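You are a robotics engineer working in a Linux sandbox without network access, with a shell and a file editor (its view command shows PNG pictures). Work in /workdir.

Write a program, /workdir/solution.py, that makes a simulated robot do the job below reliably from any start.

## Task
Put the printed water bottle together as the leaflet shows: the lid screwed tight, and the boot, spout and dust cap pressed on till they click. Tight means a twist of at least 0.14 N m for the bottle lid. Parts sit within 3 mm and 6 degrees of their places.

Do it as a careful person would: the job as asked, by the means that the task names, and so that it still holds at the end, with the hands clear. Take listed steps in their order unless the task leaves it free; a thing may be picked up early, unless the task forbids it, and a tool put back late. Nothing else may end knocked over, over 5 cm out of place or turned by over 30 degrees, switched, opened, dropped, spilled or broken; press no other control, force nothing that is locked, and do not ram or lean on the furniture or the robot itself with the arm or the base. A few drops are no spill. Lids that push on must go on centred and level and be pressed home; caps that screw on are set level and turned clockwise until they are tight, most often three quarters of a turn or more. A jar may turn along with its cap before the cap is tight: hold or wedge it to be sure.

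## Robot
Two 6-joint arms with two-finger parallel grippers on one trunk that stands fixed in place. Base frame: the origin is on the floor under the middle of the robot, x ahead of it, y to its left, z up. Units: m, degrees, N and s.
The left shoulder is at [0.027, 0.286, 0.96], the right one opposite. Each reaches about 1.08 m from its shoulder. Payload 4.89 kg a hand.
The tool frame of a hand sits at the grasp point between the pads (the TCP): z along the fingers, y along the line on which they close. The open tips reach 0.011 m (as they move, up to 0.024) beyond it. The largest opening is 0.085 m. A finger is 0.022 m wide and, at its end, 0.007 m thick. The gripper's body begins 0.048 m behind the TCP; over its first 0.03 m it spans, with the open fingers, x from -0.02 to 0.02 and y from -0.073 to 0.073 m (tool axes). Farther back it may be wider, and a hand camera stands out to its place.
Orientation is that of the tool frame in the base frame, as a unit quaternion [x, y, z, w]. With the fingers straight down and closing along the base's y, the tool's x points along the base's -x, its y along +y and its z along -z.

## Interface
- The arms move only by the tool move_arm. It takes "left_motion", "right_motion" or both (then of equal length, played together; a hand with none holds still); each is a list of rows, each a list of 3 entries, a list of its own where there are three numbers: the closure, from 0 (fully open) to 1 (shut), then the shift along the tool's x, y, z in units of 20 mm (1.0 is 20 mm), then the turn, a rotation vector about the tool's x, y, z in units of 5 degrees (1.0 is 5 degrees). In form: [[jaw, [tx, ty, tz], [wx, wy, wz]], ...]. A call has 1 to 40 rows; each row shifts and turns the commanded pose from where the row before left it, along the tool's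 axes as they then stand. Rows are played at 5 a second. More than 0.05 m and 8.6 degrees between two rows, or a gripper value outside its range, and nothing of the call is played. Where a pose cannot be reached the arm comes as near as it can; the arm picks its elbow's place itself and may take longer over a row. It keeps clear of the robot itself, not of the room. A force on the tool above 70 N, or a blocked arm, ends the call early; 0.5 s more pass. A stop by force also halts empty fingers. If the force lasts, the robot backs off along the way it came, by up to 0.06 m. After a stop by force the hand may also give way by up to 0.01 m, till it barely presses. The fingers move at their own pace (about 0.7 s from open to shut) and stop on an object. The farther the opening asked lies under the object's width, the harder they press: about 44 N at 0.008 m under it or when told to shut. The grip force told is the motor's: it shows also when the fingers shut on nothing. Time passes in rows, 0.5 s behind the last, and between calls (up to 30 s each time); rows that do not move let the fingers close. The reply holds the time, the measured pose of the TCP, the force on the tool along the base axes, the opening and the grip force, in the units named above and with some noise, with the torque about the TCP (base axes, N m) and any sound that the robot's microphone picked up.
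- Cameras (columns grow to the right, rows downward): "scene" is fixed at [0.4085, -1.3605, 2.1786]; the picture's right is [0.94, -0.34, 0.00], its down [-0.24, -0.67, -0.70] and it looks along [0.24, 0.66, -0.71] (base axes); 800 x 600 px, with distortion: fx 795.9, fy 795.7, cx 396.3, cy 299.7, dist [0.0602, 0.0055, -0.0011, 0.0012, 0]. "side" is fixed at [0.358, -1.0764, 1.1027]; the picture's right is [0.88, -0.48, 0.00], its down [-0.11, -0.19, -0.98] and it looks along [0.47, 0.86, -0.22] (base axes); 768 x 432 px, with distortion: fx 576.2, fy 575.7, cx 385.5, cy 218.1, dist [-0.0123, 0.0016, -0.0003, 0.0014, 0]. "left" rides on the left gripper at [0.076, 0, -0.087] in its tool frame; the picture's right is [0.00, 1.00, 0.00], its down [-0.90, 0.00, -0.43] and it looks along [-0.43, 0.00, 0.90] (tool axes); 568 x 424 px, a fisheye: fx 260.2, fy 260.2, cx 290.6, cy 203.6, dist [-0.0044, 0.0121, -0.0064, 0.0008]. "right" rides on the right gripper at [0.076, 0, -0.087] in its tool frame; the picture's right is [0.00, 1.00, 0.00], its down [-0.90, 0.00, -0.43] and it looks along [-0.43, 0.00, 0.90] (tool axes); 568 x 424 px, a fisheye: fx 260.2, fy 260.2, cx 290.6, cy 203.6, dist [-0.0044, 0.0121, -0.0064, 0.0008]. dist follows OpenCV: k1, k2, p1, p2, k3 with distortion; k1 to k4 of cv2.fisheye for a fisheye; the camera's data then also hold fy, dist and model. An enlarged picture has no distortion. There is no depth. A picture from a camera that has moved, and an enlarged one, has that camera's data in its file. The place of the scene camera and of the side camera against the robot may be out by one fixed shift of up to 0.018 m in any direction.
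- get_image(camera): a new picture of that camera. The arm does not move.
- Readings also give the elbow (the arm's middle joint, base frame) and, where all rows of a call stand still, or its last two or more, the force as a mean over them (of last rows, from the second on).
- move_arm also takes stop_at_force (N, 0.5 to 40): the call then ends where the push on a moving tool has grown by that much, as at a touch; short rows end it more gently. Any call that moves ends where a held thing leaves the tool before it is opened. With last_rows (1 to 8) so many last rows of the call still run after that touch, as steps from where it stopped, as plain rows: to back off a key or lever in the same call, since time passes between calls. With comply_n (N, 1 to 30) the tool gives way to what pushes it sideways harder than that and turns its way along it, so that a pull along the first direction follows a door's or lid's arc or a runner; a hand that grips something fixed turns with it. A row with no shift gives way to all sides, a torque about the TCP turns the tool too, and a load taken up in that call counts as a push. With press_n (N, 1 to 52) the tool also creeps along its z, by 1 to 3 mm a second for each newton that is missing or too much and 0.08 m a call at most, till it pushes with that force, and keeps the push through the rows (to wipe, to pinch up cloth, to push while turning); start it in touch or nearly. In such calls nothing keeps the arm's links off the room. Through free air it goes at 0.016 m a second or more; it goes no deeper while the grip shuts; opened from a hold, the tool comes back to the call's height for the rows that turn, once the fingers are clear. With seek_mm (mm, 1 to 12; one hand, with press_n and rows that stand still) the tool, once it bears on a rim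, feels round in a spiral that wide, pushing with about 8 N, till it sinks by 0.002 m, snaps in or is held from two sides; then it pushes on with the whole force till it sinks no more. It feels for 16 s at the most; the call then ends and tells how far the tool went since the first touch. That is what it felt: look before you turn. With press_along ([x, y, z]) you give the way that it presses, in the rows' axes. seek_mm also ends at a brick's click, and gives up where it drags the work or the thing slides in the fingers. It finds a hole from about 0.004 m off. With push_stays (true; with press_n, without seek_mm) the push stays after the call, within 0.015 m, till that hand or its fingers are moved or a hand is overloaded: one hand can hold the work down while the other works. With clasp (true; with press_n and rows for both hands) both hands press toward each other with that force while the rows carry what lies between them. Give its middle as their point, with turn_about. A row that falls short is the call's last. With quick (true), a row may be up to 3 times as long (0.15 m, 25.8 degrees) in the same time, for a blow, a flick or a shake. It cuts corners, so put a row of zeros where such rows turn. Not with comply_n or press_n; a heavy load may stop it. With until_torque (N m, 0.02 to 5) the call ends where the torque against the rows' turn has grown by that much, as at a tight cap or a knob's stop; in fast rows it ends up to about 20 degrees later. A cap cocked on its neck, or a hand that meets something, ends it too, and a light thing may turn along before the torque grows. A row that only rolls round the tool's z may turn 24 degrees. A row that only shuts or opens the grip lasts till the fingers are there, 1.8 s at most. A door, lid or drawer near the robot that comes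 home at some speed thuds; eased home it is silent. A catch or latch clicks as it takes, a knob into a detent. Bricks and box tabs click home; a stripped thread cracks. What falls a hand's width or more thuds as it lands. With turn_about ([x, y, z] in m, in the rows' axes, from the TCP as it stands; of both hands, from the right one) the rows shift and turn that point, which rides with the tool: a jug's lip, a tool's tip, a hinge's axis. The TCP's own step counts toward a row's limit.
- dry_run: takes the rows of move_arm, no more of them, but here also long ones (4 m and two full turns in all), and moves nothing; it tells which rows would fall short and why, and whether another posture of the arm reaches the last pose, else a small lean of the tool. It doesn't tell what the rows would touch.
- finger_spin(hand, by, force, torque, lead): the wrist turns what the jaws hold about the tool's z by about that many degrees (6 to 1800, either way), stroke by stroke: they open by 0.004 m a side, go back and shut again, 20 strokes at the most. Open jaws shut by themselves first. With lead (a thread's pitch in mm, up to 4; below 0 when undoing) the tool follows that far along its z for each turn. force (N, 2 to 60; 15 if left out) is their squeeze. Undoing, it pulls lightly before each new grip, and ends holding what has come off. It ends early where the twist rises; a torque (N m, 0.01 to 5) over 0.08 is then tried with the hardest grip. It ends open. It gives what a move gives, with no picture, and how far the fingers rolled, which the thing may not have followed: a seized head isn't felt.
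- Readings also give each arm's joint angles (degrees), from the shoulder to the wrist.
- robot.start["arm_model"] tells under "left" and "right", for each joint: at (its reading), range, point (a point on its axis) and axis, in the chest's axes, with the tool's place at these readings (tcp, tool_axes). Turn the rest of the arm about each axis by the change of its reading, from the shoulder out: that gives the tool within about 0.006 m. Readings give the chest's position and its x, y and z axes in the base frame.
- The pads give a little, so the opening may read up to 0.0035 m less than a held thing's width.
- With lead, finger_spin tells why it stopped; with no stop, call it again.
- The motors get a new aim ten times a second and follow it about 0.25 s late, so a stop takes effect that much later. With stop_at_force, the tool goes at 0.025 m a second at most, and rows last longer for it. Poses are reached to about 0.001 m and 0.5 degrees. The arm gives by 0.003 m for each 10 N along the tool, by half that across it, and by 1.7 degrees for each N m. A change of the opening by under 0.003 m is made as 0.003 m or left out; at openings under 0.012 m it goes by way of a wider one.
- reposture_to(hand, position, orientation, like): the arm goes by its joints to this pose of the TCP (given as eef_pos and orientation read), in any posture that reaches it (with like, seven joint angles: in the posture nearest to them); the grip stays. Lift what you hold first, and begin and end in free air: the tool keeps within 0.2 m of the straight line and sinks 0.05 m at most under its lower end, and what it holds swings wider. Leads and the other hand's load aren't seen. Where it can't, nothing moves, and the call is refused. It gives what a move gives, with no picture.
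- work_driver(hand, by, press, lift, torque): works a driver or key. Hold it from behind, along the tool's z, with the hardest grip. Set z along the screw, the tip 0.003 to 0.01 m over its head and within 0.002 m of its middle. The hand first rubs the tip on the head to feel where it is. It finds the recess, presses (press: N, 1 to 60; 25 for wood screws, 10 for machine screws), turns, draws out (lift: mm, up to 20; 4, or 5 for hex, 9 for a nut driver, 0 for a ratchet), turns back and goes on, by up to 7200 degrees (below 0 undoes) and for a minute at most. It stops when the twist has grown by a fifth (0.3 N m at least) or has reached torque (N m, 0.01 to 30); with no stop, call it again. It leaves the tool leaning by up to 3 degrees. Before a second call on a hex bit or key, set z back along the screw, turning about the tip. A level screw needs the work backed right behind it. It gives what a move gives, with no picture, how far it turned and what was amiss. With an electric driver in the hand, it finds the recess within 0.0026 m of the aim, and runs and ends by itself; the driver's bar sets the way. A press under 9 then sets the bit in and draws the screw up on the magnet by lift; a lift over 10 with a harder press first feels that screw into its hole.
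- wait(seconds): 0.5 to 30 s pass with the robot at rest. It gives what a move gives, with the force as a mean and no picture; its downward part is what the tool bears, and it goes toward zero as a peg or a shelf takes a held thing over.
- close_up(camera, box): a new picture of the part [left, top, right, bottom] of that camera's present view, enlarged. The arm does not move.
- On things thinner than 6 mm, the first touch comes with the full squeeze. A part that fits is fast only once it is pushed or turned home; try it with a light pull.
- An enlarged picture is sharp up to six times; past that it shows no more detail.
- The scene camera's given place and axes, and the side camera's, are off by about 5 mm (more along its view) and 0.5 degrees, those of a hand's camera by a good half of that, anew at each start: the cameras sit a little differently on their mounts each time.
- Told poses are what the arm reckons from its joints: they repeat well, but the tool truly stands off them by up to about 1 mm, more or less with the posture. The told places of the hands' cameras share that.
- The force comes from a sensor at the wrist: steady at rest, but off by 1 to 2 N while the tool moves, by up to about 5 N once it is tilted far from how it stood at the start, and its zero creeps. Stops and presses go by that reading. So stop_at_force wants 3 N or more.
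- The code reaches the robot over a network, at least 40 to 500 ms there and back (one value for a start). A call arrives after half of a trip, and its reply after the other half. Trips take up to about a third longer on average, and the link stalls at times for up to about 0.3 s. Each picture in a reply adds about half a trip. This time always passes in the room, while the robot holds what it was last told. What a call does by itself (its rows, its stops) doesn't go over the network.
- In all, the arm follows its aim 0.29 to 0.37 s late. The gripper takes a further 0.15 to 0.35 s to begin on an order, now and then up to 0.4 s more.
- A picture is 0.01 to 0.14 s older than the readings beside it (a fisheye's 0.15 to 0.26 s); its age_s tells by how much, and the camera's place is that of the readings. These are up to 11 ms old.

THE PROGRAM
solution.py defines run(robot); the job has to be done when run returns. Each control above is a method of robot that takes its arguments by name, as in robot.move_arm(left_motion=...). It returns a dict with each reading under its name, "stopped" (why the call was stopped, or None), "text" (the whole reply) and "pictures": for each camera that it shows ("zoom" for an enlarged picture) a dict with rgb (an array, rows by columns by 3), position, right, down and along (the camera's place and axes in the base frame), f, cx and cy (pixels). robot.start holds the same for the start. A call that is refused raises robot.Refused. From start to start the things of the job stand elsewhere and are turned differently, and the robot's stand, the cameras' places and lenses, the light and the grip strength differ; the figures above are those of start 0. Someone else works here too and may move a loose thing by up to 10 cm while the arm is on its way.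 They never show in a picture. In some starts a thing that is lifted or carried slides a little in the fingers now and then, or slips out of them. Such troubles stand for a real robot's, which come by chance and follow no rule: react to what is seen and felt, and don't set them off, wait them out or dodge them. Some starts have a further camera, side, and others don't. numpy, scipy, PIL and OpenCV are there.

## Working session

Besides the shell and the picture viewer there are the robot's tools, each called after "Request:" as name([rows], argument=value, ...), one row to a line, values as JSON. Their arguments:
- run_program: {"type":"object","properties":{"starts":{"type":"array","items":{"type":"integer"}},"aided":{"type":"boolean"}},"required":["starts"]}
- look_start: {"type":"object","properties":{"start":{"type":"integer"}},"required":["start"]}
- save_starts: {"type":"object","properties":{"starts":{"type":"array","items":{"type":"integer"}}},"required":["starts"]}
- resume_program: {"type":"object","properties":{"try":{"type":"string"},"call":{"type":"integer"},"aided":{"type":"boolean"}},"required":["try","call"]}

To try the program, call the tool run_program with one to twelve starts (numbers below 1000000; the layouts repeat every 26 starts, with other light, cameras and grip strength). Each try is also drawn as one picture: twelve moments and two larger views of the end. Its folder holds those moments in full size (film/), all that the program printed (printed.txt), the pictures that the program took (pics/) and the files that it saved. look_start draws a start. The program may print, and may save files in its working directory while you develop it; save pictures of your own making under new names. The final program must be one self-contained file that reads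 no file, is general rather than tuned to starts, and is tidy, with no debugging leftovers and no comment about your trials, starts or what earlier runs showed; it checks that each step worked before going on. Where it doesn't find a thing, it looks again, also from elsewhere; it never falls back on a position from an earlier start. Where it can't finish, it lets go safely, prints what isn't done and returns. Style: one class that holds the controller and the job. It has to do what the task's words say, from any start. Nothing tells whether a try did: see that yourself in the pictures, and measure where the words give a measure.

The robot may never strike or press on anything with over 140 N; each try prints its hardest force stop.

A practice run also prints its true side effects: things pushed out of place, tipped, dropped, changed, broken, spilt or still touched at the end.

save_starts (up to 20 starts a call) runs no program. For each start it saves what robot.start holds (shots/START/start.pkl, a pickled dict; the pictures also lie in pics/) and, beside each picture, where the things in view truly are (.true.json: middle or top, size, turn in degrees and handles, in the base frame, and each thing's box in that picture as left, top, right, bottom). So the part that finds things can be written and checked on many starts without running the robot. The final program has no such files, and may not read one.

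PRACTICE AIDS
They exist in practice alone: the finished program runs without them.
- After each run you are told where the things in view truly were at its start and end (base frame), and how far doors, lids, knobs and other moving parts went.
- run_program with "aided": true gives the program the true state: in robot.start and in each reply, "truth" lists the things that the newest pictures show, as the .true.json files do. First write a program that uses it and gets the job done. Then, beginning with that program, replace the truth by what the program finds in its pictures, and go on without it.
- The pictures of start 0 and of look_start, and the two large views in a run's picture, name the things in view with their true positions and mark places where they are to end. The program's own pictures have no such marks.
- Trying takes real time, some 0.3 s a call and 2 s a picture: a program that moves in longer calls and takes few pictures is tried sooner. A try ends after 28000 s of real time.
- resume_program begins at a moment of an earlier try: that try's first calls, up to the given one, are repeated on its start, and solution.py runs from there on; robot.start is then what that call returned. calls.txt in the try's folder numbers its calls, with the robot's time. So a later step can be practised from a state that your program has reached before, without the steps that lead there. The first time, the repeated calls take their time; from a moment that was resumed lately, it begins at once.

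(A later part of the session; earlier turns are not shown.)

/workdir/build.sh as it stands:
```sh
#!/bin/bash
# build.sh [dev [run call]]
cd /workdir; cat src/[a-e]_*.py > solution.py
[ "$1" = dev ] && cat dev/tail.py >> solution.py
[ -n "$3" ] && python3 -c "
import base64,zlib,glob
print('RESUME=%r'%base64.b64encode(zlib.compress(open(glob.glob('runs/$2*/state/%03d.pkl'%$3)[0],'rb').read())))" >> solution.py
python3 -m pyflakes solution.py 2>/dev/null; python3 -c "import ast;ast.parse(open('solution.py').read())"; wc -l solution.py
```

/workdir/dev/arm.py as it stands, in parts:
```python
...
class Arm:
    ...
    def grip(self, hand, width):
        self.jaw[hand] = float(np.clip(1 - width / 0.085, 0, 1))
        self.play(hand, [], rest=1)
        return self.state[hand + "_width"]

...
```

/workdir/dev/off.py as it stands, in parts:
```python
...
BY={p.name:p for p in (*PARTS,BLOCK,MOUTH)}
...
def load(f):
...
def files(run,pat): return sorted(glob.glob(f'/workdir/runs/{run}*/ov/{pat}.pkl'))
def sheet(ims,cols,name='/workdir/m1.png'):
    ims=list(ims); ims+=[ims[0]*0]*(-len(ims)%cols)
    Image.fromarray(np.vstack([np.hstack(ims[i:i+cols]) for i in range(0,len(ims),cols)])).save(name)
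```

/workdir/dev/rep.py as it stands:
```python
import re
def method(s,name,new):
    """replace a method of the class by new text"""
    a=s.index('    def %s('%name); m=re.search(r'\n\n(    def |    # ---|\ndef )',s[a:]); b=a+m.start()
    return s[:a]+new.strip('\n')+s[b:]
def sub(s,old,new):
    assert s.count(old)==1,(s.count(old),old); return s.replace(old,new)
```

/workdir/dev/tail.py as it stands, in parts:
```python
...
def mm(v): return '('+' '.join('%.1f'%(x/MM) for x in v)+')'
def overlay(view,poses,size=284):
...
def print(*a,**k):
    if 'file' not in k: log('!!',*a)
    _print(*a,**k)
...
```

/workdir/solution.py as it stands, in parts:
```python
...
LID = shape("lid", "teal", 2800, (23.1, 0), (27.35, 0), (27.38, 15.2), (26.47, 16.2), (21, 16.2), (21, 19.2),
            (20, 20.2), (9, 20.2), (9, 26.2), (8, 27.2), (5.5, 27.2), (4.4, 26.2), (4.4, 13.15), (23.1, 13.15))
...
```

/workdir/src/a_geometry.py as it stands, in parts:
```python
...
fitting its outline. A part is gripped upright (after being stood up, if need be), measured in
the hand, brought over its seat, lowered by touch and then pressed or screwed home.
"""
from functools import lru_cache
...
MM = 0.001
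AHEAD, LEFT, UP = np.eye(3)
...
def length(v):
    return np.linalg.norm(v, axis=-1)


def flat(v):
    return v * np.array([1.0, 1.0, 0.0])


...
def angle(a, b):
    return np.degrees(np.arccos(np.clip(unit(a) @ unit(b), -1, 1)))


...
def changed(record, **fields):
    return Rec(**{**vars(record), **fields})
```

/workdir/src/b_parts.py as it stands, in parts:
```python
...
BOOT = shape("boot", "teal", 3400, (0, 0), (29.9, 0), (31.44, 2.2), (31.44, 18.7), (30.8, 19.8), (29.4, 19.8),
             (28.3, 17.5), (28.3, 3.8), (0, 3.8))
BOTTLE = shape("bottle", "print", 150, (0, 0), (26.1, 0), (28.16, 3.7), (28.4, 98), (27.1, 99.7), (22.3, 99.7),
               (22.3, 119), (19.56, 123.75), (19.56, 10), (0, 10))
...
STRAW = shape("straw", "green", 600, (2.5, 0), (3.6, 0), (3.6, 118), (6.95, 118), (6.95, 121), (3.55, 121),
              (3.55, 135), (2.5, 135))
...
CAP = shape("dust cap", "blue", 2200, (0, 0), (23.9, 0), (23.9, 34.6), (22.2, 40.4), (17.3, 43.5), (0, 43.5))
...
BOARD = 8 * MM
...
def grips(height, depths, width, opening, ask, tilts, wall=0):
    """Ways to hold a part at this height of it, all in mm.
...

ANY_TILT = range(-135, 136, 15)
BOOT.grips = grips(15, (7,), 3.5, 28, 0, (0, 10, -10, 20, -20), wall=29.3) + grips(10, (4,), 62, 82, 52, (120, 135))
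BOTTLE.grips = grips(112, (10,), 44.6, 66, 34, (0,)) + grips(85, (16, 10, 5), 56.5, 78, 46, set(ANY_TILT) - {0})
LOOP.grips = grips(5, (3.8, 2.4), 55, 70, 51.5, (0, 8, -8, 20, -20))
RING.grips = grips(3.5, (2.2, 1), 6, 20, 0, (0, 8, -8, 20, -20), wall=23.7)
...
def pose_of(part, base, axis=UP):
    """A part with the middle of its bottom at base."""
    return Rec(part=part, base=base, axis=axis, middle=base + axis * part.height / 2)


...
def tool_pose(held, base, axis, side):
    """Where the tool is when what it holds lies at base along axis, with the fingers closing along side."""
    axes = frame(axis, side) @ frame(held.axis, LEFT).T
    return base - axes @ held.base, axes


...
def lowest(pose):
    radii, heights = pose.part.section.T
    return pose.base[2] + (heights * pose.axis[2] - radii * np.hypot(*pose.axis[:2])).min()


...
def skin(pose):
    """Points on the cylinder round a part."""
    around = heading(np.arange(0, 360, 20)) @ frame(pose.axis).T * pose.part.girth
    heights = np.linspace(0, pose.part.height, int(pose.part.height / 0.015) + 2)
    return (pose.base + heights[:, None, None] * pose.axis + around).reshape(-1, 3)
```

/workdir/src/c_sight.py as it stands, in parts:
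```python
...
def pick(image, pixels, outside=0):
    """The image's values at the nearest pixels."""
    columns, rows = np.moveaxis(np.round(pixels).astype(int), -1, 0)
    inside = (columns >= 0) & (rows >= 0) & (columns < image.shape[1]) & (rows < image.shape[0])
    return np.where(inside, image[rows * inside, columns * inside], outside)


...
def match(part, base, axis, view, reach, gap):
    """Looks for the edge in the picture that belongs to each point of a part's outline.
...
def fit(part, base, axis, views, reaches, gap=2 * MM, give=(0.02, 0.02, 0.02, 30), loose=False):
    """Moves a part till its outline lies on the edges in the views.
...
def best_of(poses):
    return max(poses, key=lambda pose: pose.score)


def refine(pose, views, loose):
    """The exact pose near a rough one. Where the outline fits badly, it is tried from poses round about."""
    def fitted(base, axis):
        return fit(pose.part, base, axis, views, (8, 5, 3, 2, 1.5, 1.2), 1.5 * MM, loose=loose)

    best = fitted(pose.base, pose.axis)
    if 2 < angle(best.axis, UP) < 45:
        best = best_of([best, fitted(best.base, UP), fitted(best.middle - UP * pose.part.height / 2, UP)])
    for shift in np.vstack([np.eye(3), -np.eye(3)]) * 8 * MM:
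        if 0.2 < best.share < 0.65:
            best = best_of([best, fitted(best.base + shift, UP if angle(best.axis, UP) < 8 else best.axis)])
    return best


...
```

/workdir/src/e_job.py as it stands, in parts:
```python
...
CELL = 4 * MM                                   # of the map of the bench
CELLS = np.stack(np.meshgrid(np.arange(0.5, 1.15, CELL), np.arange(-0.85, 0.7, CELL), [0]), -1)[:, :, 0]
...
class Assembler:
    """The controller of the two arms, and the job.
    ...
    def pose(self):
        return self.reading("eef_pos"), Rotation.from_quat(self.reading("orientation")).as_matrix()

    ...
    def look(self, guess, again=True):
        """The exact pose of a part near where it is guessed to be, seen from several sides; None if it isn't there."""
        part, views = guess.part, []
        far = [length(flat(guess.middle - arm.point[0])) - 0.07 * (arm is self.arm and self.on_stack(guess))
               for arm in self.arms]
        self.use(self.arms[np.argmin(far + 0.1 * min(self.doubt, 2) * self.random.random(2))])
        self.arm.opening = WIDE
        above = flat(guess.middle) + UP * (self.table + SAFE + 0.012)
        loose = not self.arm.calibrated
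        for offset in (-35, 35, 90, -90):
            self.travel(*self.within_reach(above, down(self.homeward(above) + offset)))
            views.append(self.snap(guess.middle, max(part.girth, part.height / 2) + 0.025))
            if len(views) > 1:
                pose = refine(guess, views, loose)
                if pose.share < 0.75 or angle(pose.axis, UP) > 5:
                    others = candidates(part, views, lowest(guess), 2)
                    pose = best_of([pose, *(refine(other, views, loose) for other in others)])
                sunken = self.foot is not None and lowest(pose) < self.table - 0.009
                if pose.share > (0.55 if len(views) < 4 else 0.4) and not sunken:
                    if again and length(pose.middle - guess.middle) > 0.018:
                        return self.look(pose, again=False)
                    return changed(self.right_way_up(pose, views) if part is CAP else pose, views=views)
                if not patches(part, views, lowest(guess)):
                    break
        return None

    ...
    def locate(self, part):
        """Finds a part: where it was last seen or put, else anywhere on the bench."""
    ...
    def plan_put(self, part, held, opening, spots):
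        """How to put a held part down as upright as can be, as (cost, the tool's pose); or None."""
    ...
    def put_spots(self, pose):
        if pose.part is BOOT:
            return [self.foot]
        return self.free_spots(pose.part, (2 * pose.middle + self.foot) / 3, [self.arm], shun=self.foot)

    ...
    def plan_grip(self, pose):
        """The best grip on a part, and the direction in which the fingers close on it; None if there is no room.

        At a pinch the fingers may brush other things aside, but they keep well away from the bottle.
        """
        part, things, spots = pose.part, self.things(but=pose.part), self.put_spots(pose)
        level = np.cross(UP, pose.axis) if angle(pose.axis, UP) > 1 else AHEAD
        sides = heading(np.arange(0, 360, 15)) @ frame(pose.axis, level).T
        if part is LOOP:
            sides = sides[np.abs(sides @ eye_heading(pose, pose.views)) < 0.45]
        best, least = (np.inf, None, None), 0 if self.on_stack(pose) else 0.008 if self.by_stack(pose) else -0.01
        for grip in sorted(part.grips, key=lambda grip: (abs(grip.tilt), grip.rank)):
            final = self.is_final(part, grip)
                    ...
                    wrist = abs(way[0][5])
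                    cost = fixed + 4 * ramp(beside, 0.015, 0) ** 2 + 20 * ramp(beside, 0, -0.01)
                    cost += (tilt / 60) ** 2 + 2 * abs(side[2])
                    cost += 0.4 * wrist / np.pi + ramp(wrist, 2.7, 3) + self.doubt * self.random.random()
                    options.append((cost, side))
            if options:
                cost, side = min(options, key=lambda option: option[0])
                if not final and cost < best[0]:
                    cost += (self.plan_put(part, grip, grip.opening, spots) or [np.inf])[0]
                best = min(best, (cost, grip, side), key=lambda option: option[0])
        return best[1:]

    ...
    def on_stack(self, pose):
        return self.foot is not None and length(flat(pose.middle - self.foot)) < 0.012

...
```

```bash
cd /workdir && cat > dev/t2.py <<'E'
import sys; sys.path.insert(0,'dev')
from off import *
ims=[]
for r in ('043','045','046','047'):
  for f in files(r,'*_look_loop')+files(r,'*_look_ring'):
    p,V=load(f)
    if angle(p.axis,UP)<2.5: continue
    a=fit(p.part,p.base,p.axis,V,(2,1.5,1.2),1.5*MM)
    b=fit(p.part,p.middle-UP*p.part.height/2,UP,V,(5,3,2,1.5,1.2),1.5*MM,give=(.02,.02,.02,.05))
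    print(f[14:26],f[-17:-4],'true',p.tilt,'| est %.1f s%.0f sh%.2f low%.1f'%(angle(a.axis,UP),a.score/MM,a.share,(lowest(a)-.74)/MM),'| flat s%.0f sh%.2f low%.1f'%(b.score/MM,b.share,(lowest(b)-.74)/MM),mm(b.middle-p.true) if p.true is not None else '')
    if '047_start11' in f and len(ims)<8: ims+=[overlay(v,[q],330) for q in (a,b) for v in V[:2]]
sheet(ims,4)
E
python3 dev/t2.py
```

```text
043_start35/ 181_look_loop true 7 | est 8.2 s352 sh0.85 low1.8 | flat s200 sh0.68 low5.6 (0.6 -0.2 0.6)
043_start0/o 400_look_ring true 1 | est 2.8 s363 sh0.99 low0.7 | flat s363 sh0.99 low1.4 (-48.4 -214.9 -37.0)
043_start9/o 178_look_ring true 0 | est 3.4 s342 sh0.95 low15.6 | flat s330 sh0.94 low16.9 (-0.2 0.0 1.5)
045_start2/o 173_look_loop true None | est 0.3 s162 sh0.71 low104.2 | flat s173 sh0.73 low104.2 
045_start3/o 175_look_loop true None | est 7.0 s161 sh0.81 low100.5 | flat s145 sh0.68 low104.3 
045_start52/ 193_look_loop true None | est 7.6 s148 sh0.79 low99.4 | flat s151 sh0.70 low103.1 
045_start61/ 172_look_loop true None | est 5.4 s173 sh0.79 low100.8 | flat s162 sh0.70 low103.8 
045_start2/o 177_look_ring true None | est 3.2 s322 sh0.93 low14.1 | flat s285 sh0.87 low15.5 
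045_start3/o 179_look_ring true None | est 2.6 s353 sh0.97 low15.5 | flat s350 sh0.97 low16.2 
045_start52/ 197_look_ring true None | est 4.0 s317 sh0.92 low14.9 | flat s304 sh0.90 low16.4 
045_start61/ 176_look_ring true None | est 2.8 s349 sh0.97 low14.6 | flat s343 sh0.96 low15.5 
046_start3/o 170_look_loop true 0 | est 7.3 s227 sh0.73 low-2.1 | flat s320 sh0.78 low-0.9 (0.9 -0.8 -0.8)
046_start3/o 193_look_loop true 0 | est 0.7 s132 sh0.67 low103.8 | flat s146 sh0.69 low104.1 (1.4 -0.1 0.1)
046_start5/o 218_look_loop true 0 | est 6.9 s232 sh0.74 low-2.9 | flat s315 sh0.77 low-1.5 (-0.3 -0.6 -1.4)
046_start5/o 244_look_loop true 0 | est 5.6 s128 sh0.70 low102.0 | flat s114 sh0.61 low104.3 (-0.0 -0.7 0.3)
046_start7/o 176_look_loop true 0 | est 5.9 s192 sh0.69 low-1.5 | flat s299 sh0.76 low-0.6 (0.2 0.1 -0.5)
046_start3/o 224_look_ring true 21 | est 21.4 s286 sh0.90 low112.2 | flat s-6 sh0.44 low121.7 (2.4 0.1 0.3)
047_start11/ 256_look_loop true 180 | est 1.4 s-28 sh0.41 low-1.6 | flat s-27 sh0.40 low-1.6 (1.2 -0.9 -1.6)
047_start11/ 271_look_loop true 180 | est 7.0 s225 sh0.75 low-2.0 | flat s300 sh0.77 low-1.2 (2.0 2.2 -1.2)
047_start11/ 279_look_loop true 180 | est 7.8 s214 sh0.73 low-2.2 | flat s300 sh0.76 low-0.6 (2.0 2.1 -0.5)
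047_start11/ 296_look_loop true 180 | est 6.7 s220 sh0.75 low-1.6 | flat s287 sh0.77 low-0.8 (1.2 -0.1 -0.8)
047_start3/o 208_look_loop true 0 | est 7.3 s256 sh0.78 low-2.2 | flat s310 sh0.77 low-1.0 (1.1 -0.6 -1.0)
```

View /workdir/m1.png

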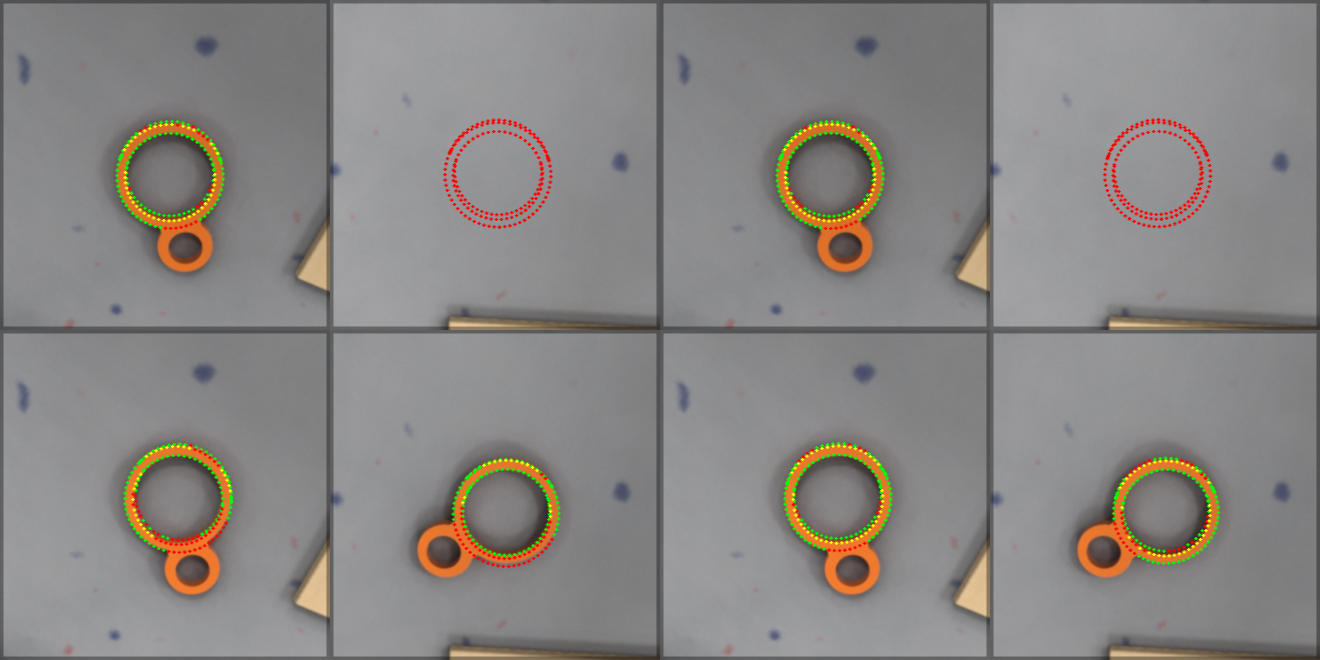

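```bash
cd /workdir && rm -rf old/src4 && cp -r src old/src4 && cat > /tmp/ed.py <<'E'
import sys; sys.path.insert(0,'dev')
from rep import *
f='src/c_sight.py'; s=open(f).read()
s=sub(s,'''    def fitted(base, axis):
        return fit(pose.part, base, axis, views, (8, 5, 3, 2, 1.5, 1.2), 1.5 * MM, loose=loose)
''','''    def fitted(base, axis, tilt=30):
        return fit(pose.part, base, axis, views, (8, 5, 3, 2, 1.5, 1.2), 1.5 * MM, (0.02, 0.02, 0.02, tilt), loose)
''')
s=sub(s,'''        best = best_of([best, fitted(best.base, UP), fitted(best.middle - UP * pose.part.height / 2, UP)])
''','''        level = best.middle - UP * pose.part.height / 2
        best = best_of([best, fitted(best.base, UP), fitted(level, UP), fitted(level, UP, 0.05)])
''')
open(f,'w').write(s)
f='src/b_parts.py'; s=open(f).read()
s=sub(s,'''ANY_TILT = range(-135, 136, 15)
BOOT.grips = grips(15, (7,), 3.5, 28, 0, (0, 10, -10, 20, -20), wall=29.3) + grips(10, (4,), 62, 82, 52, (120, 135))
BOTTLE.grips = grips(112, (10,), 44.6, 66, 34, (0,)) + grips(85, (16, 10, 5), 56.5, 78, 46, set(ANY_TILT) - {0})
''','''ANY_TILT = (*range(-135, 136, 15), 180)
BOOT.grips = (grips(15, (7,), 3.5, 28, 0, (0, 10, -10, 20, -20), wall=29.3)
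              + grips(10, (4,), 62, 82, 52, (120, 135, 180)))
BOTTLE.grips = (grips(112, (10,), 44.6, 66, 34, (0,))
                + grips(85, (16, 10, 5), 56.5, 78, 46, (tilt for tilt in ANY_TILT if 0 < abs(tilt) < 120)))
''')
open(f,'w').write(s)
f='src/e_job.py'; s=open(f).read()
s=sub(s,'''                    return changed(self.right_way_up(pose, views) if part is CAP else pose, views=views)
''','''                    return changed(self.right_way_up(pose, views), views=views)
''')
s=method(s,'right_way_up','''
    def right_way_up(self, seen, views):
        """Some parts look much the same either way up. Fine edges tell, and that a part rests on something."""
        def merit(pose):
            if part is STRAW:
                return pose.share
            height = lowest(pose) - self.table
            board = BOARD * pick(self.boards, (skin(pose) - CELLS[0, 0])[:, :2] / CELL).any()
            astray = max(0, -height - 2 * MM, height - board - 2 * MM) * (part is CAP and not self.on_stack(pose))
            return pose.score + 10 * MM * pose.axis[2] - 12 * astray

        part = seen.part
        if part not in (BOOT, STRAW, CAP) or (part is STRAW and seen.axis[2] > 0.9):
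            return seen
        twin = pose_of(part, seen.base + seen.axis * (part.height - 7 * MM * (part is CAP)), -seen.axis)
        return max(seen, refine(twin, views, not self.arm.calibrated), key=merit)
''')
s=sub(s,'''                    cost += (self.plan_put(part, grip, grip.opening, spots) or [np.inf])[0]
''','''                    cost += (self.plan_put(part, grip, grip.opening, spots) or [30])[0]
''')
s=sub(s,'''        At a pinch the fingers may brush other things aside, but they keep well away from the bottle.
''','''        At a pinch the fingers may brush other things aside, but they keep well away from the bottle. As a last
        resort a grip will do that only fetches the part, as it lies, to a freer place.
''')
open(f,'w').write(s)
E
python3 /tmp/ed.py && grep -n "right_way_up" -A3 src/e_job.py | head -20; grep -n "part in\|part not in" src/*.py | head -20
```

```text
290:                    return changed(self.right_way_up(pose, views), views=views)
291-                if not patches(part, views, lowest(guess)):
292-                    break
293-        return None
--
295:    def right_way_up(self, seen, views):
296-        """Some parts look much the same either way up. Fine edges tell, and that a part rests on something."""
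297-        def merit(pose):
298-            if part is STRAW:
src/c_sight.py:235:    if part in (BOOT, LID, SPOUT, CAP):
src/e_job.py:32:        self.held = self.grip = None            # the part in the hand, in the tool's frame, and how it is held
src/e_job.py:128:        return [pose_of(part, self.foot + UP * part.seat) for part in self.mounted]
src/e_job.py:250:        found = [pose for part in parts for pose in candidates(part, views, self.table, 5) if self.is_likely(pose)]
src/e_job.py:251:        for part in parts:
src/e_job.py:306:        if part not in (BOOT, STRAW, CAP) or (part is STRAW and seen.axis[2] > 0.9):
src/e_job.py:535:        return sum(part in CLICKING for part in PARTS[:len(self.mounted) + 1]) - self.clicks
src/e_job.py:544:        if angle(pose.axis, UP) > 8 or part in (BOOT, STRAW):
src/e_job.py:556:        if part in CLICKING:
src/e_job.py:613:        if part in CLICKING:
src/e_job.py:710:        elif started and part in CLICKING and (not self.forced or self.clicks_due() <= 0):
src/e_job.py:723:        part = [part for part in self.mounted if part in (BOOT, BOTTLE, LID)][-1]
src/e_job.py:748:                self.clicks += self.clicks_due() if part in CLICKING else 0
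src/e_job.py:777:            print(f"Not done: {', '.join(part.name for part in PARTS if part not in self.mounted)}; {trouble}.")
```

```bash
cd /workdir && cat > /tmp/ed.py <<'E'
import sys; sys.path.insert(0,'dev')
from rep import *
f='src/e_job.py'; s=open(f).read()
s=sub(s,'''        part = [part for part in self.mounted if part in (BOOT, BOTTLE, LID)][-1]
''','''        part = [part for part in self.mounted if part in (BOOT, BOTTLE, LID)][-1]
        if part is BOOT and length(flat(self.locate(BOTTLE).base - self.foot)) < BOTTLE.radius:
            return                              # the bottle is in the boot, and hides it
''')
open(f,'w').write(s)
f='src/a_geometry.py'; s=open(f).read()
s=sub(s,'''the hand, brought over its seat, lowered by touch and then pressed or screwed home.
''','''the hand, brought over its seat, lowered by touch and then pressed home, or screwed tight while
the other hand holds the bottle. A new look at it tells whether it is in place.
''')
open(f,'w').write(s)
E
python3 /tmp/ed.py && ./build.sh dev && echo "FAULTS={'boot':(85,110),'straw':(30,70),'carry loop':(80,110),'spout':(80,130),'dust cap':(80,120)}" >> solution.py
```

```text
1531 solution.py
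```

Request:
run_program(starts=[7,10,3], aided=true)

```text
start 7: the program ran to its end; ended at 371 s after 148 calls; force stops 0; side effects: none; picture: runs/048_start7/film.png
truly, at the start (base frame, m): bottle boot middle [0.873, -0.143, 0.75], turned -11.0 degrees; carry loop middle [0.887, 0.069, 0.76], turned -86.0 degrees; sealing ring middle [0.873, 0.258, 0.758], turned -86.0 degrees; drinking straw middle [0.876, -0.447, 0.815], turned -94.0 degrees; printed bottle middle [0.879, 0.171, 0.81], turned -86.0 degrees; bottle lid middle [0.831, -0.346, 0.759], turned 65.0 degrees; drinking spout middle [0.899, -0.399, 0.763], turned -59.0 degrees; dust cap middle [0.833, -0.509, 0.769], turned 50.0 degrees; small yellow t-shirt middle [0.747, 0.458, 0.775], its own corners (two of the hem, then the upper outer ends) [[0.669, 0.451, 0.745], [0.741, 0.461, 0.745], [0.797, 0.357, 0.745], [0.693, 0.533, 0.745]], the middle of its top edge [0.832, 0.433, 0.749], 21% lying open; shirt tote middle [0.852, 0.445, 0.77], turned -90.0 degrees; bottle parts board middle [0.88, 0.157, 0.748], turned -86.0 degrees
truly, at the end (base frame, m): 
the boot slipped out of the fingers; trying again
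there was no room for the fingers at the boot; trying again
there was no room for the fingers at the boot; trying again
there was no room for the fingers at the boot; trying again
there was no room for the fingers at the boot; trying again
there was no room for the fingers at the boot; trying again
there was no room for the fingers at the boot; trying again
there was no room for the fingers at the boot; trying again
there was no room for the fingers at the boot; trying again
there was no room for the fingers at the boot; trying again
there was no room for the fingers at the boot; trying again
there was no room for the fingers at the boot; trying again
there was no room for the fingers at the boot; trying again
there was no room for the fingers at the boot; trying again
there was no room for the fingers at the boot; trying again
there was no room for the fingers at the boot; trying again
there was no room for the fingers at the boot; trying again
there was no room for the fingers at the boot; trying again
there was no room for the fingers at the boot; trying again
there was no room for the fingers at the boot; trying again
there was no room for the fingers at the boot; trying again
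there was no room for the fingers at the boot; trying again
there was no room for the fingers at the boot; trying again
Not done: boot, bottle, carry loop, sealing ring, lid, straw, spout, dust cap; the boot doesn't get to its place.

start 10: the program ran to its end; ended at 304 s after 137 calls; force stops 0; side effects: none; picture: runs/048_start10/film.png
truly, at the start (base frame, m): bottle boot middle [0.901, -0.104, 0.75], turned 31.0 degrees; carry loop middle [0.84, 0.106, 0.76], turned -90.0 degrees; sealing ring middle [0.841, 0.296, 0.758], turned -90.0 degrees; drinking straw middle [0.864, -0.375, 0.815], turned -93.0 degrees; printed bottle middle [0.791, 0.214, 0.774], turned -90.0 degrees; bottle lid middle [0.864, -0.277, 0.761], turned -140.0 degrees; drinking spout middle [0.93, -0.452, 0.755], turned -69.0 degrees; dust cap middle [0.832, -0.53, 0.768], turned 58.0 degrees; small yellow t-shirt middle [0.747, 0.508, 0.775], its own corners (two of the hem, then the upper outer ends) [[0.669, 0.501, 0.745], [0.741, 0.511, 0.745], [0.798, 0.407, 0.745], [0.693, 0.583, 0.745]], the middle of its top edge [0.832, 0.483, 0.749], 21% lying open; bottle parts board middle [0.84, 0.194, 0.748], turned -90.0 degrees; shirt tote middle [0.852, 0.495, 0.77], turned -90.0 degrees
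truly, at the end (base frame, m): 
the boot slipped out of the fingers; trying again
there was no room for the fingers at the boot; trying again
there was no room for the fingers at the boot; trying again
there was no room for the fingers at the boot; trying again
there was no room for the fingers at the boot; trying again
there was no room for the fingers at the boot; trying again
there was no room for the fingers at the boot; trying again
there was no room for the fingers at the boot; trying again
there was no room for the fingers at the boot; trying again
there was no room for the fingers at the boot; trying again
there was no room for the fingers at the boot; trying again
there was no room for the fingers at the boot; trying again
there was no room for the fingers at the boot; trying again
there was no room for the fingers at the boot; trying again
there was no room for the fingers at the boot; trying again
there was no room for the fingers at the boot; trying again
there was no room for the fingers at the boot; trying again
there was no room for the fingers at the boot; trying again
there was no room for the fingers at the boot; trying again
there was no room for the fingers at the boot; trying again
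there was no room for the fingers at the boot; trying again
there was no room for the fingers at the boot; trying again
there was no room for the fingers at the boot; trying again
Not done: boot, bottle, carry loop, sealing ring, lid, straw, spout, dust cap; the boot doesn't get to its place.

start 3: the program ran to its end; ended at 528 s after 218 calls; force stops 0; side effects: none; picture: runs/048_start3/film.png
truly, at the start (base frame, m): bottle boot middle [0.866, -0.005, 0.75], turned 32.0 degrees; carry loop middle [0.887, 0.219, 0.76], turned -91.0 degrees; sealing ring middle [0.892, 0.409, 0.758], turned -91.0 degrees; drinking straw middle [0.863, -0.273, 0.815], turned -87.0 degrees; printed bottle middle [0.856, 0.333, 0.776], turned 19.0 degrees; bottle lid middle [0.897, -0.194, 0.761], turned 142.0 degrees; drinking spout middle [0.88, -0.32, 0.763], turned -47.0 degrees; dust cap middle [0.904, -0.395, 0.769], turned 48.0 degrees; small yellow t-shirt middle [0.747, 0.608, 0.775], its own corners (two of the hem, then the upper outer ends) [[0.669, 0.601, 0.745], [0.741, 0.611, 0.745], [0.798, 0.507, 0.745], [0.693, 0.683, 0.745]], the middle of its top edge [0.832, 0.583, 0.749], 21% lying open; bottle parts board middle [0.889, 0.307, 0.748], turned -91.0 degrees
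truly, at the end (base frame, m): bottle boot middle [0.891, -0.072, 0.75], turned -37.0 degrees; carry loop middle [0.887, 0.219, 0.76], turned -91.0 degrees; sealing ring middle [0.892, 0.409, 0.758], turned -91.0 degrees; drinking straw middle [0.863, -0.273, 0.815], turned -87.0 degrees; printed bottle middle [0.856, 0.333, 0.776], turned 19.0 degrees; bottle lid middle [0.905, -0.195, 0.76], turned 136.0 degrees; drinking spout middle [0.88, -0.32, 0.763], turned -47.0 degrees; dust cap middle [0.904, -0.395, 0.769], turned 48.0 degrees; small yellow t-shirt middle [0.747, 0.608, 0.775], its own corners (two of the hem, then the upper outer ends) [[0.669, 0.601, 0.745], [0.741, 0.611, 0.745], [0.798, 0.507, 0.745], [0.693, 0.683, 0.745]], the middle of its top edge [0.832, 0.583, 0.749], 21% lying open
the boot slipped out of the fingers; trying again
the fingers met something at the boot; trying again
the fingers met something at the boot; trying again
the fingers met something at the boot; trying again
the fingers met something at the boot; trying again
the fingers met something at the boot; trying again
the fingers met something at the boot; trying again
the fingers met something at the boot; trying again
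there was no room for the fingers at the boot; trying again
there was no room for the fingers at the boot; trying again
there was no room for the fingers at the boot; trying again
the fingers met something at the boot; trying again
the fingers met something at the boot; trying again
the fingers met something at the boot; trying again
there was no room for the fingers at the boot; trying again
the fingers met something at the boot; trying again
there was no room for the fingers at the boot; trying again
the fingers met something at the boot; trying again
the fingers met something at the boot; trying again
there was no room for the fingers at the boot; trying again
the fingers met something at the boot; trying again
the fingers met something at the boot; trying again
there was no room for the fingers at the boot; trying again
Not done: boot, bottle, carry loop, sealing ring, lid, straw, spout, dust cap; the boot doesn't get to its place.
```

```bash
cd /workdir && for s in 7 10 3; do echo "# $s"; grep -v "==" runs/048_start$s/log.txt | sed -n '/FAULT/,$p' | cut -c6-150 | head -22; done
```

```text
# 7
c36 FAULT boot lean 73 (824.4 -160.0 827.4)
c36 carry 46 rows  0.3s 30 30 28 28 30 30 27 27 28 27 27 29 32 31 30 35
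c40 !! the boot slipped out of the fingers; trying again
c41    .  (831.9 -148.6 947.9) F [-0.3, 0.4, -0.5] w 85.3  thud
c44 look boot right NONE 2 (827.0 -138.1 745.0) share 0.00 err(-3.0 13.9 -36.0) tilt 0.0/74 
c49 look boot right OK 2 (1001.3 -61.6 751.9) share 0.95 err(171.3 90.4 -29.1) tilt 178.3/74 
c49 !! there was no room for the fingers at the boot; trying again
c53 look boot right OK 2 (1001.1 -61.9 751.7) share 0.95 err(171.1 90.1 -29.3) tilt 178.3/74 
c53 !! there was no room for the fingers at the boot; trying again
c58 look boot left OK 2 (1001.5 -62.1 744.1) share 0.86 err(171.5 89.9 -36.9) tilt 178.6/74 
c58 !! there was no room for the fingers at the boot; trying again
c63 look boot right OK 2 (1001.1 -61.4 752.0) share 0.95 err(171.1 90.6 -29.0) tilt 178.3/74 
c63 !! there was no room for the fingers at the boot; trying again
c67 look boot right OK 2 (1001.1 -61.4 752.2) share 0.95 err(171.1 90.6 -28.8) tilt 178.3/74 
c67 !! there was no room for the fingers at the boot; trying again
c72 look boot left OK 2 (1001.0 -62.4 744.5) share 0.87 err(171.0 89.6 -36.5) tilt 178.5/74 
c72 !! there was no room for the fingers at the boot; trying again
c76 look boot left OK 2 (1000.9 -62.3 743.9) share 0.84 err(170.9 89.7 -37.1) tilt 178.6/74 
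c76 !! there was no room for the fingers at the boot; trying again
c80 look boot left OK 2 (1001.3 -61.8 744.1) share 0.85 err(171.3 90.2 -36.9) tilt 178.6/74 
c80 !! there was no room for the fingers at the boot; trying again
c85 look boot right OK 2 (1001.0 -61.5 751.8) share 0.95 err(171.0 90.5 -29.2) tilt 178.4/74 
# 10
c36 FAULT boot lean 74 (802.6 -150.7 840.4)
c36 carry 37 rows  0.3s 35 32 29 30 30 29 26 27 32 29 39 50 63
c39 !! the boot slipped out of the fingers; trying again
c40    .  (836.5 -157.2 947.7) F [0.3, -0.2, -0.7] w 85.2  thud
c43 look boot right NONE 2 (838.5 -159.2 747.8) share 0.00 err(8.5 -4.2 -63.2) tilt 0.0/74 
c48 look boot right OK 2 (1026.9 -98.5 752.7) share 0.96 err(196.9 56.5 -58.3) tilt 178.8/74 
c48 !! there was no room for the fingers at the boot; trying again
c52 look boot right OK 2 (1026.9 -98.0 752.9) share 0.96 err(196.9 57.0 -58.1) tilt 178.9/74 
c52 !! there was no room for the fingers at the boot; trying again
c56 look boot right OK 2 (1027.1 -98.3 752.6) share 0.96 err(197.1 56.7 -58.4) tilt 178.9/74 
c56 !! there was no room for the fingers at the boot; trying again
c60 look boot right OK 2 (1026.6 -98.2 752.8) share 0.97 err(196.6 56.8 -58.2) tilt 178.8/74 
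c60 !! there was no room for the fingers at the boot; trying again
c64 look boot right OK 2 (1026.8 -98.1 752.6) share 0.96 err(196.8 56.9 -58.4) tilt 178.8/74 
c64 !! there was no room for the fingers at the boot; trying again
c68 look boot right OK 2 (1026.9 -98.4 753.0) share 0.96 err(196.9 56.6 -58.0) tilt 178.9/74 
c68 !! there was no room for the fingers at the boot; trying again
c72 look boot right OK 2 (1027.0 -98.1 753.0) share 0.96 err(197.0 56.9 -58.0) tilt 178.9/74 
c72 !! there was no room for the fingers at the boot; trying again
c77 look boot left OK 2 (1031.9 -99.4 741.3) share 0.95 err(201.9 55.6 -69.7) tilt 2.7/74 
c77 !! there was no room for the fingers at the boot; trying again
c82 look boot right OK 2 (1027.0 -98.2 752.5) share 0.96 err(197.0 56.8 -58.5) tilt 178.9/74 
# 3
c36 FAULT boot lean 73 (703.6 -156.5 838.9)
c36 carry 51 rows  0.6s 31 31 31 28 30 29 28 30 27 32 32 40 53
c40 !! the boot slipped out of the fingers; trying again
c41    .  (732.0 -173.1 947.6) F [-1.0, 0.8, -0.4] w 85.1  thud
c44 look boot right NONE 2 (732.2 -174.0 750.1) share 0.00 err(-159.8 -103.0 0.1) tilt 0.0/180 
c49 look boot right OK 2 (892.5 -70.7 751.4) share 0.96 err(0.5 0.3 1.4) tilt 0.6/180 
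c49 grip tilt 0 rank 0 tool 0 q6 -32 gaps (9.7 35.3)
c53    .  (913.5 -91.8 783.8) F [-0.1, 1.7, -0.5] w 28.5 stopped in row 12 (right hand): the force on the tool changed by as much as 
c54 stand-off share 0.86 err(2.8 -0.8 1.4) tilt 0.3/180 w 28.5
c54 !! the fingers met something at the boot; trying again
c58 look boot right OK 2 (892.4 -70.8 751.3) share 0.96 err(0.4 0.2 1.3) tilt 0.5/180 
c58 grip tilt 0 rank 0 tool 0 q6 -14 gaps (9.6 54.9)
c62    .  (877.5 -45.4 783.8) F [0.1, 1.0, 0.3] w 28.2 stopped in row 12 (right hand): the force on the tool changed by as much as 
c63 stand-off share 0.91 err(2.5 -1.3 1.3) tilt 0.1/180 w 28.2
c63 !! the fingers met something at the boot; trying again
c67 look boot right OK 2 (892.4 -71.0 751.2) share 0.96 err(0.4 -0.0 1.2) tilt 0.6/180 
c67 grip tilt 0 rank 0 tool 0 q6 -18 gaps (9.5 25.4)
c71    .  (907.1 -96.7 783.5) F [0.3, 1.7, -0.4] w 28.5 stopped in row 12 (right hand): the force on the tool changed by as much as 
c72 stand-off share 0.88 err(2.5 -1.4 1.3) tilt 0.3/180 w 28.5
c72 !! the fingers met something at the boot; trying again
c76 look boot right OK 2 (892.1 -70.8 751.2) share 0.96 err(0.1 0.2 1.2) tilt 0.6/180 
c76 grip tilt 0 rank 0 tool 0 q6 12 gaps (9.5 26.3)
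```

```bash
cd /workdir && python3 -c "
from PIL import Image
import glob
ims=[Image.open(sorted(glob.glob(f'runs/048_start{s}/ov/*look_boot.jpg'))[-2]) for s in (7,10,3)]
o=Image.new('RGB',(1140,284*3))
for i,m in enumerate(ims): o.paste(m,(0,284*i))
for i,s in enumerate((7,10,3)):
    f=sorted(glob.glob(f'runs/048_start{s}/film/*'))[-1]; m=Image.open(f).convert('RGB'); m.thumbnail((568,284)); o.paste(m,(572,284*i))
o.save('m1.png')"
```

```text
(no output)
```

View /workdir/m1.png

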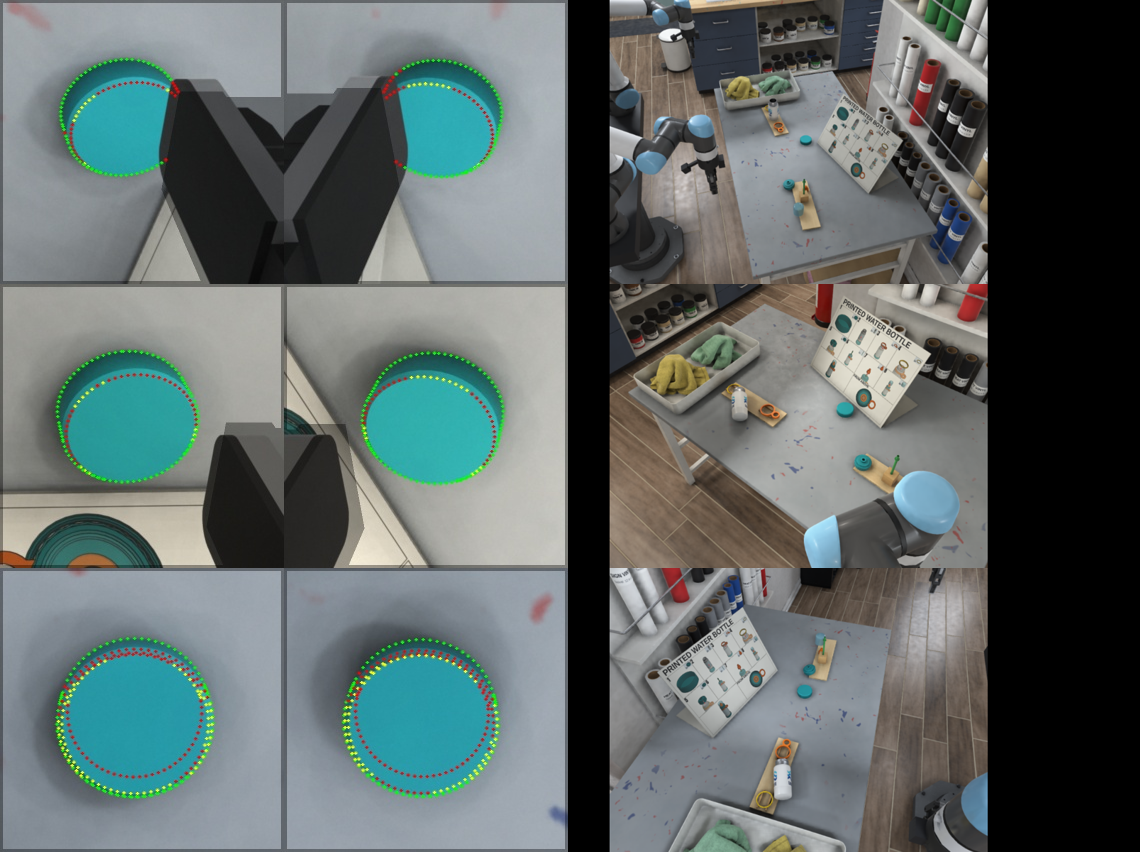

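```bash
cd /workdir && cat > dev/t2.py <<'E'
import sys; sys.path.insert(0,'dev')
from off import *
def twin(p,short=0): return pose_of(p.part,p.base+p.axis*(p.part.height-short),-p.axis)
def floor(p,V):
    up=p if p.axis[2]>0 else twin(p)
    ms=[match(BOOT,up.base,up.axis,v,2*MM,1.5*MM) for v in V]
    h,c,r=(np.concatenate([getattr(m,k) for m in ms]) for k in('height','clear','rim'))
    return ' '.join('%.1f:%.2f(%d)'%(z/MM,c[(abs(h-z)<1e-5)&~r].mean(),((abs(h-z)<1e-5)&~r).sum()) for z in (3.8*MM,17.5*MM,19.8*MM) if ((abs(h-z)<1e-5)&~r).any())
L=files('048_start3','*_look_boot')[:9]+files('048_start10','*_look_boot')[3:12:2]+files('048_start7','*_look_boot')[3:8:2]+[files(r,'*_look_boot')[0] for r in ('045_start2','045_start3','045_start5','045_start7','045_start52','045_start61','043_start9','043_start0','043_start29','043_start35')]
for f in L:
    p,V=load(f)
    if len(V)>2: V=V[:2]
    a=refine(p,V,True); b=refine(twin(p),V,True)
    print(f[14:26],f[-17:-14],'true',p.tilt,'| est %.0f s%.0f sh%.2f'%(angle(a.axis,UP),a.score/MM,a.share),'| twin %.0f s%.0f sh%.2f'%(angle(b.axis,UP),b.score/MM,b.share),floor(a,V))
E
python3 dev/t2.py
```

```text
048_start3/o 021 true 0 | est 0 s528 sh0.99 | twin 178 s303 sh0.98 3.8:0.75(141) 17.5:1.00(99) 19.8:1.00(447)
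048_start3/o 030 true 0 | est 0 s519 sh0.99 | twin 178 s298 sh0.98 3.8:0.76(141) 17.5:1.00(98) 19.8:1.00(448)
048_start3/o 044 true 180 | est 0 s-486 sh0.00 | twin 180 s-299 sh0.00 3.8:0.00(148) 17.5:0.00(92) 19.8:0.00(468)
048_start3/o 049 true 180 | est 0 s270 sh0.96 | twin 177 s250 sh0.95 3.8:0.09(141) 17.5:0.68(97) 19.8:0.92(452)
048_start3/o 058 true 180 | est 1 s270 sh0.96 | twin 177 s249 sh0.95 3.8:0.09(143) 17.5:0.68(96) 19.8:0.90(453)
048_start3/o 067 true 180 | est 1 s270 sh0.96 | twin 177 s248 sh0.94 3.8:0.08(143) 17.5:0.67(96) 19.8:0.90(452)
048_start3/o 076 true 180 | est 1 s273 sh0.97 | twin 177 s250 sh0.95 3.8:0.09(143) 17.5:0.68(96) 19.8:0.91(455)
048_start3/o 085 true 180 | est 1 s269 sh0.96 | twin 177 s251 sh0.95 3.8:0.09(142) 17.5:0.69(96) 19.8:0.90(453)
048_start3/o 094 true 180 | est 1 s275 sh0.97 | twin 178 s248 sh0.95 3.8:0.10(143) 17.5:0.67(97) 19.8:0.86(454)
048_start10/ 048 true 74 | est 179 s255 sh0.96 | twin 1 s193 sh0.95 3.8:0.05(119) 17.5:0.75(57) 19.8:0.83(410)
048_start10/ 056 true 74 | est 179 s253 sh0.96 | twin 1 s190 sh0.96 3.8:0.05(119) 17.5:0.76(56) 19.8:0.83(410)
048_start10/ 064 true 74 | est 179 s253 sh0.96 | twin 1 s197 sh0.96 3.8:0.05(119) 17.5:0.73(58) 19.8:0.83(410)
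048_start10/ 072 true 74 | est 179 s258 sh0.97 | twin 1 s192 sh0.96 3.8:0.06(119) 17.5:0.74(58) 19.8:0.86(411)
048_start10/ 082 true 74 | est 179 s254 sh0.96 | twin 1 s193 sh0.96 3.8:0.05(119) 17.5:0.73(58) 19.8:0.82(412)
048_start7/o 049 true 74 | est 179 s274 sh0.95 | twin 2 s224 sh0.96 3.8:0.09(120) 17.5:0.34(62) 19.8:0.38(412)
048_start7/o 058 true 74 | est 179 s157 sh0.86 | twin 2 s88 sh0.86 3.8:0.12(114) 17.5:0.53(46) 19.8:0.64(333)
048_start7/o 067 true 74 | est 178 s268 sh0.95 | twin 2 s217 sh0.95 3.8:0.04(120) 17.5:0.56(61) 19.8:0.89(412)
045_start2/o 020 true None | est 0 s485 sh0.98 | twin 179 s308 sh0.98 3.8:0.63(138) 17.5:1.00(100) 19.8:0.99(444)
045_start3/o 021 true None | est 0 s524 sh0.99 | twin 178 s306 sh0.98 3.8:0.79(140) 17.5:1.00(98) 19.8:0.99(446)
045_start5/o 021 true None | est 0 s475 sh0.98 | twin 178 s266 sh0.98 3.8:0.69(145) 17.5:1.00(95) 19.8:1.00(459)
045_start7/o 021 true None | est 0 s515 sh0.99 | twin 178 s267 sh0.98 3.8:0.78(147) 17.5:1.00(93) 19.8:0.99(467)
045_start52/ 021 true None | est 0 s516 sh0.98 | twin 178 s267 sh0.98 3.8:0.77(147) 17.5:1.00(93) 19.8:0.99(466)
045_start61/ 021 true None | est 0 s520 sh0.99 | twin 178 s294 sh0.98 3.8:0.77(140) 17.5:1.00(98) 19.8:1.00(447)
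043_start9/o 021 true 0 | est 0 s519 sh0.99 | twin 178 s284 sh0.98 3.8:0.82(142) 17.5:1.00(97) 19.8:1.00(451)
043_start0/o 021 true 0 | est 0 s526 sh0.98 | twin 178 s264 sh0.98 3.8:0.84(148) 17.5:1.00(92) 19.8:0.99(468)
043_start29/ 021 true 0 | est 0 s538 sh0.99 | twin 178 s302 sh0.98 3.8:0.84(141) 17.5:1.00(98) 19.8:1.00(448)
043_start35/ 021 true 0 | est 0 s498 sh0.98 | twin 178 s292 sh0.98 3.8:0.72(141) 17.5:1.00(98) 19.8:1.00(449)
```

```bash
cd /workdir && cat > /tmp/ed.py <<'E'
import sys; sys.path.insert(0,'dev')
from rep import *
f='src/e_job.py'; s=open(f).read()
s=method(s,'right_way_up','''
    def right_way_up(self, seen, views):
        """Some parts look much the same either way up, and are therefore tried the other way as well."""
        def merit(pose):
            if part is STRAW:                   # its collar is part of the silhouette
                return pose.share
            if part is BOOT:                    # with its hollow up, it has to show far more edges
                return pose.score * (1 - 0.13 * pose.axis[2])
            height = lowest(pose) - self.table  # the cap rests on something only one way up
            board = BOARD * pick(self.boards, (skin(pose) - CELLS[0, 0])[:, :2] / CELL).any()
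            astray = 0 if self.on_stack(pose) else max(0, -height - 2 * MM, height - board - 2 * MM)
            return pose.score + 10 * MM * pose.axis[2] - 12 * astray

        part = seen.part
        if part not in (BOOT, STRAW, CAP) or (part is STRAW and seen.axis[2] > 0.9):
            return seen
        twin = pose_of(part, seen.base + seen.axis * (part.height - 7 * MM * (part is CAP)), -seen.axis)
        return max(seen, refine(twin, views, not self.arm.calibrated), key=merit)
''')
open(f,'w').write(s)
f='src/b_parts.py'; s=open(f).read()
s=sub(s,"grips(10, (4,), 62, 82, 52, (120, 135, 180)))","grips(7, (4, 1), 62, 82, 52, range(105, 256, 15)))")
open(f,'w').write(s)
E
python3 /tmp/ed.py; cat > dev/t3.py <<'E'
import sys; sys.path.insert(0,'dev')
from off import *
import io
ALL=BY
class Un(pickle.Unpickler):
    def persistent_load(s,n): return ALL[n]
def state(run,n):
    d=Assembler.__new__(Assembler); vars(d).update(Un(open(glob.glob(f'/workdir/runs/{run}*/state/%03d.pkl'%n)[0],'rb')).load()); d.held=None; return d
if __name__=='__main__':
  for run in ('048_start7','048_start10','048_start3'):
    n=int(sorted(os.listdir(f'runs/{run}/state'))[4][:3]); d=state(run,n); d.doubt=0
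    p=d.guesses['boot'][0]; p=pose_of(BOOT,flat(p.middle)+UP*(d.table+BOOT.height),-UP)
    for arm in d.arms:
        d.arm=arm; t=time.time(); g,side=d.plan_grip(p)
        if g is None: print(run,arm.name,None); continue
        pl,ax=tool_pose(g,p.base,p.axis,side); put=d.plan_put(BOOT,g,g.opening,d.put_spots(p))
        print(run,arm.name,mm(p.middle),g.tilt,g.rank,'tool',ax[:,2],put and round(put[0],1),'%.1fs'%(time.time()-t))
E
python3 dev/t3.py
```

```text
048_start7 left None
048_start7 right None
048_start10 left None
048_start10 right None
048_start3 left None
048_start3 right (892.4 -70.8 750.1) 165 0 tool [ 0.     0.    -0.966] None 1.4s
```

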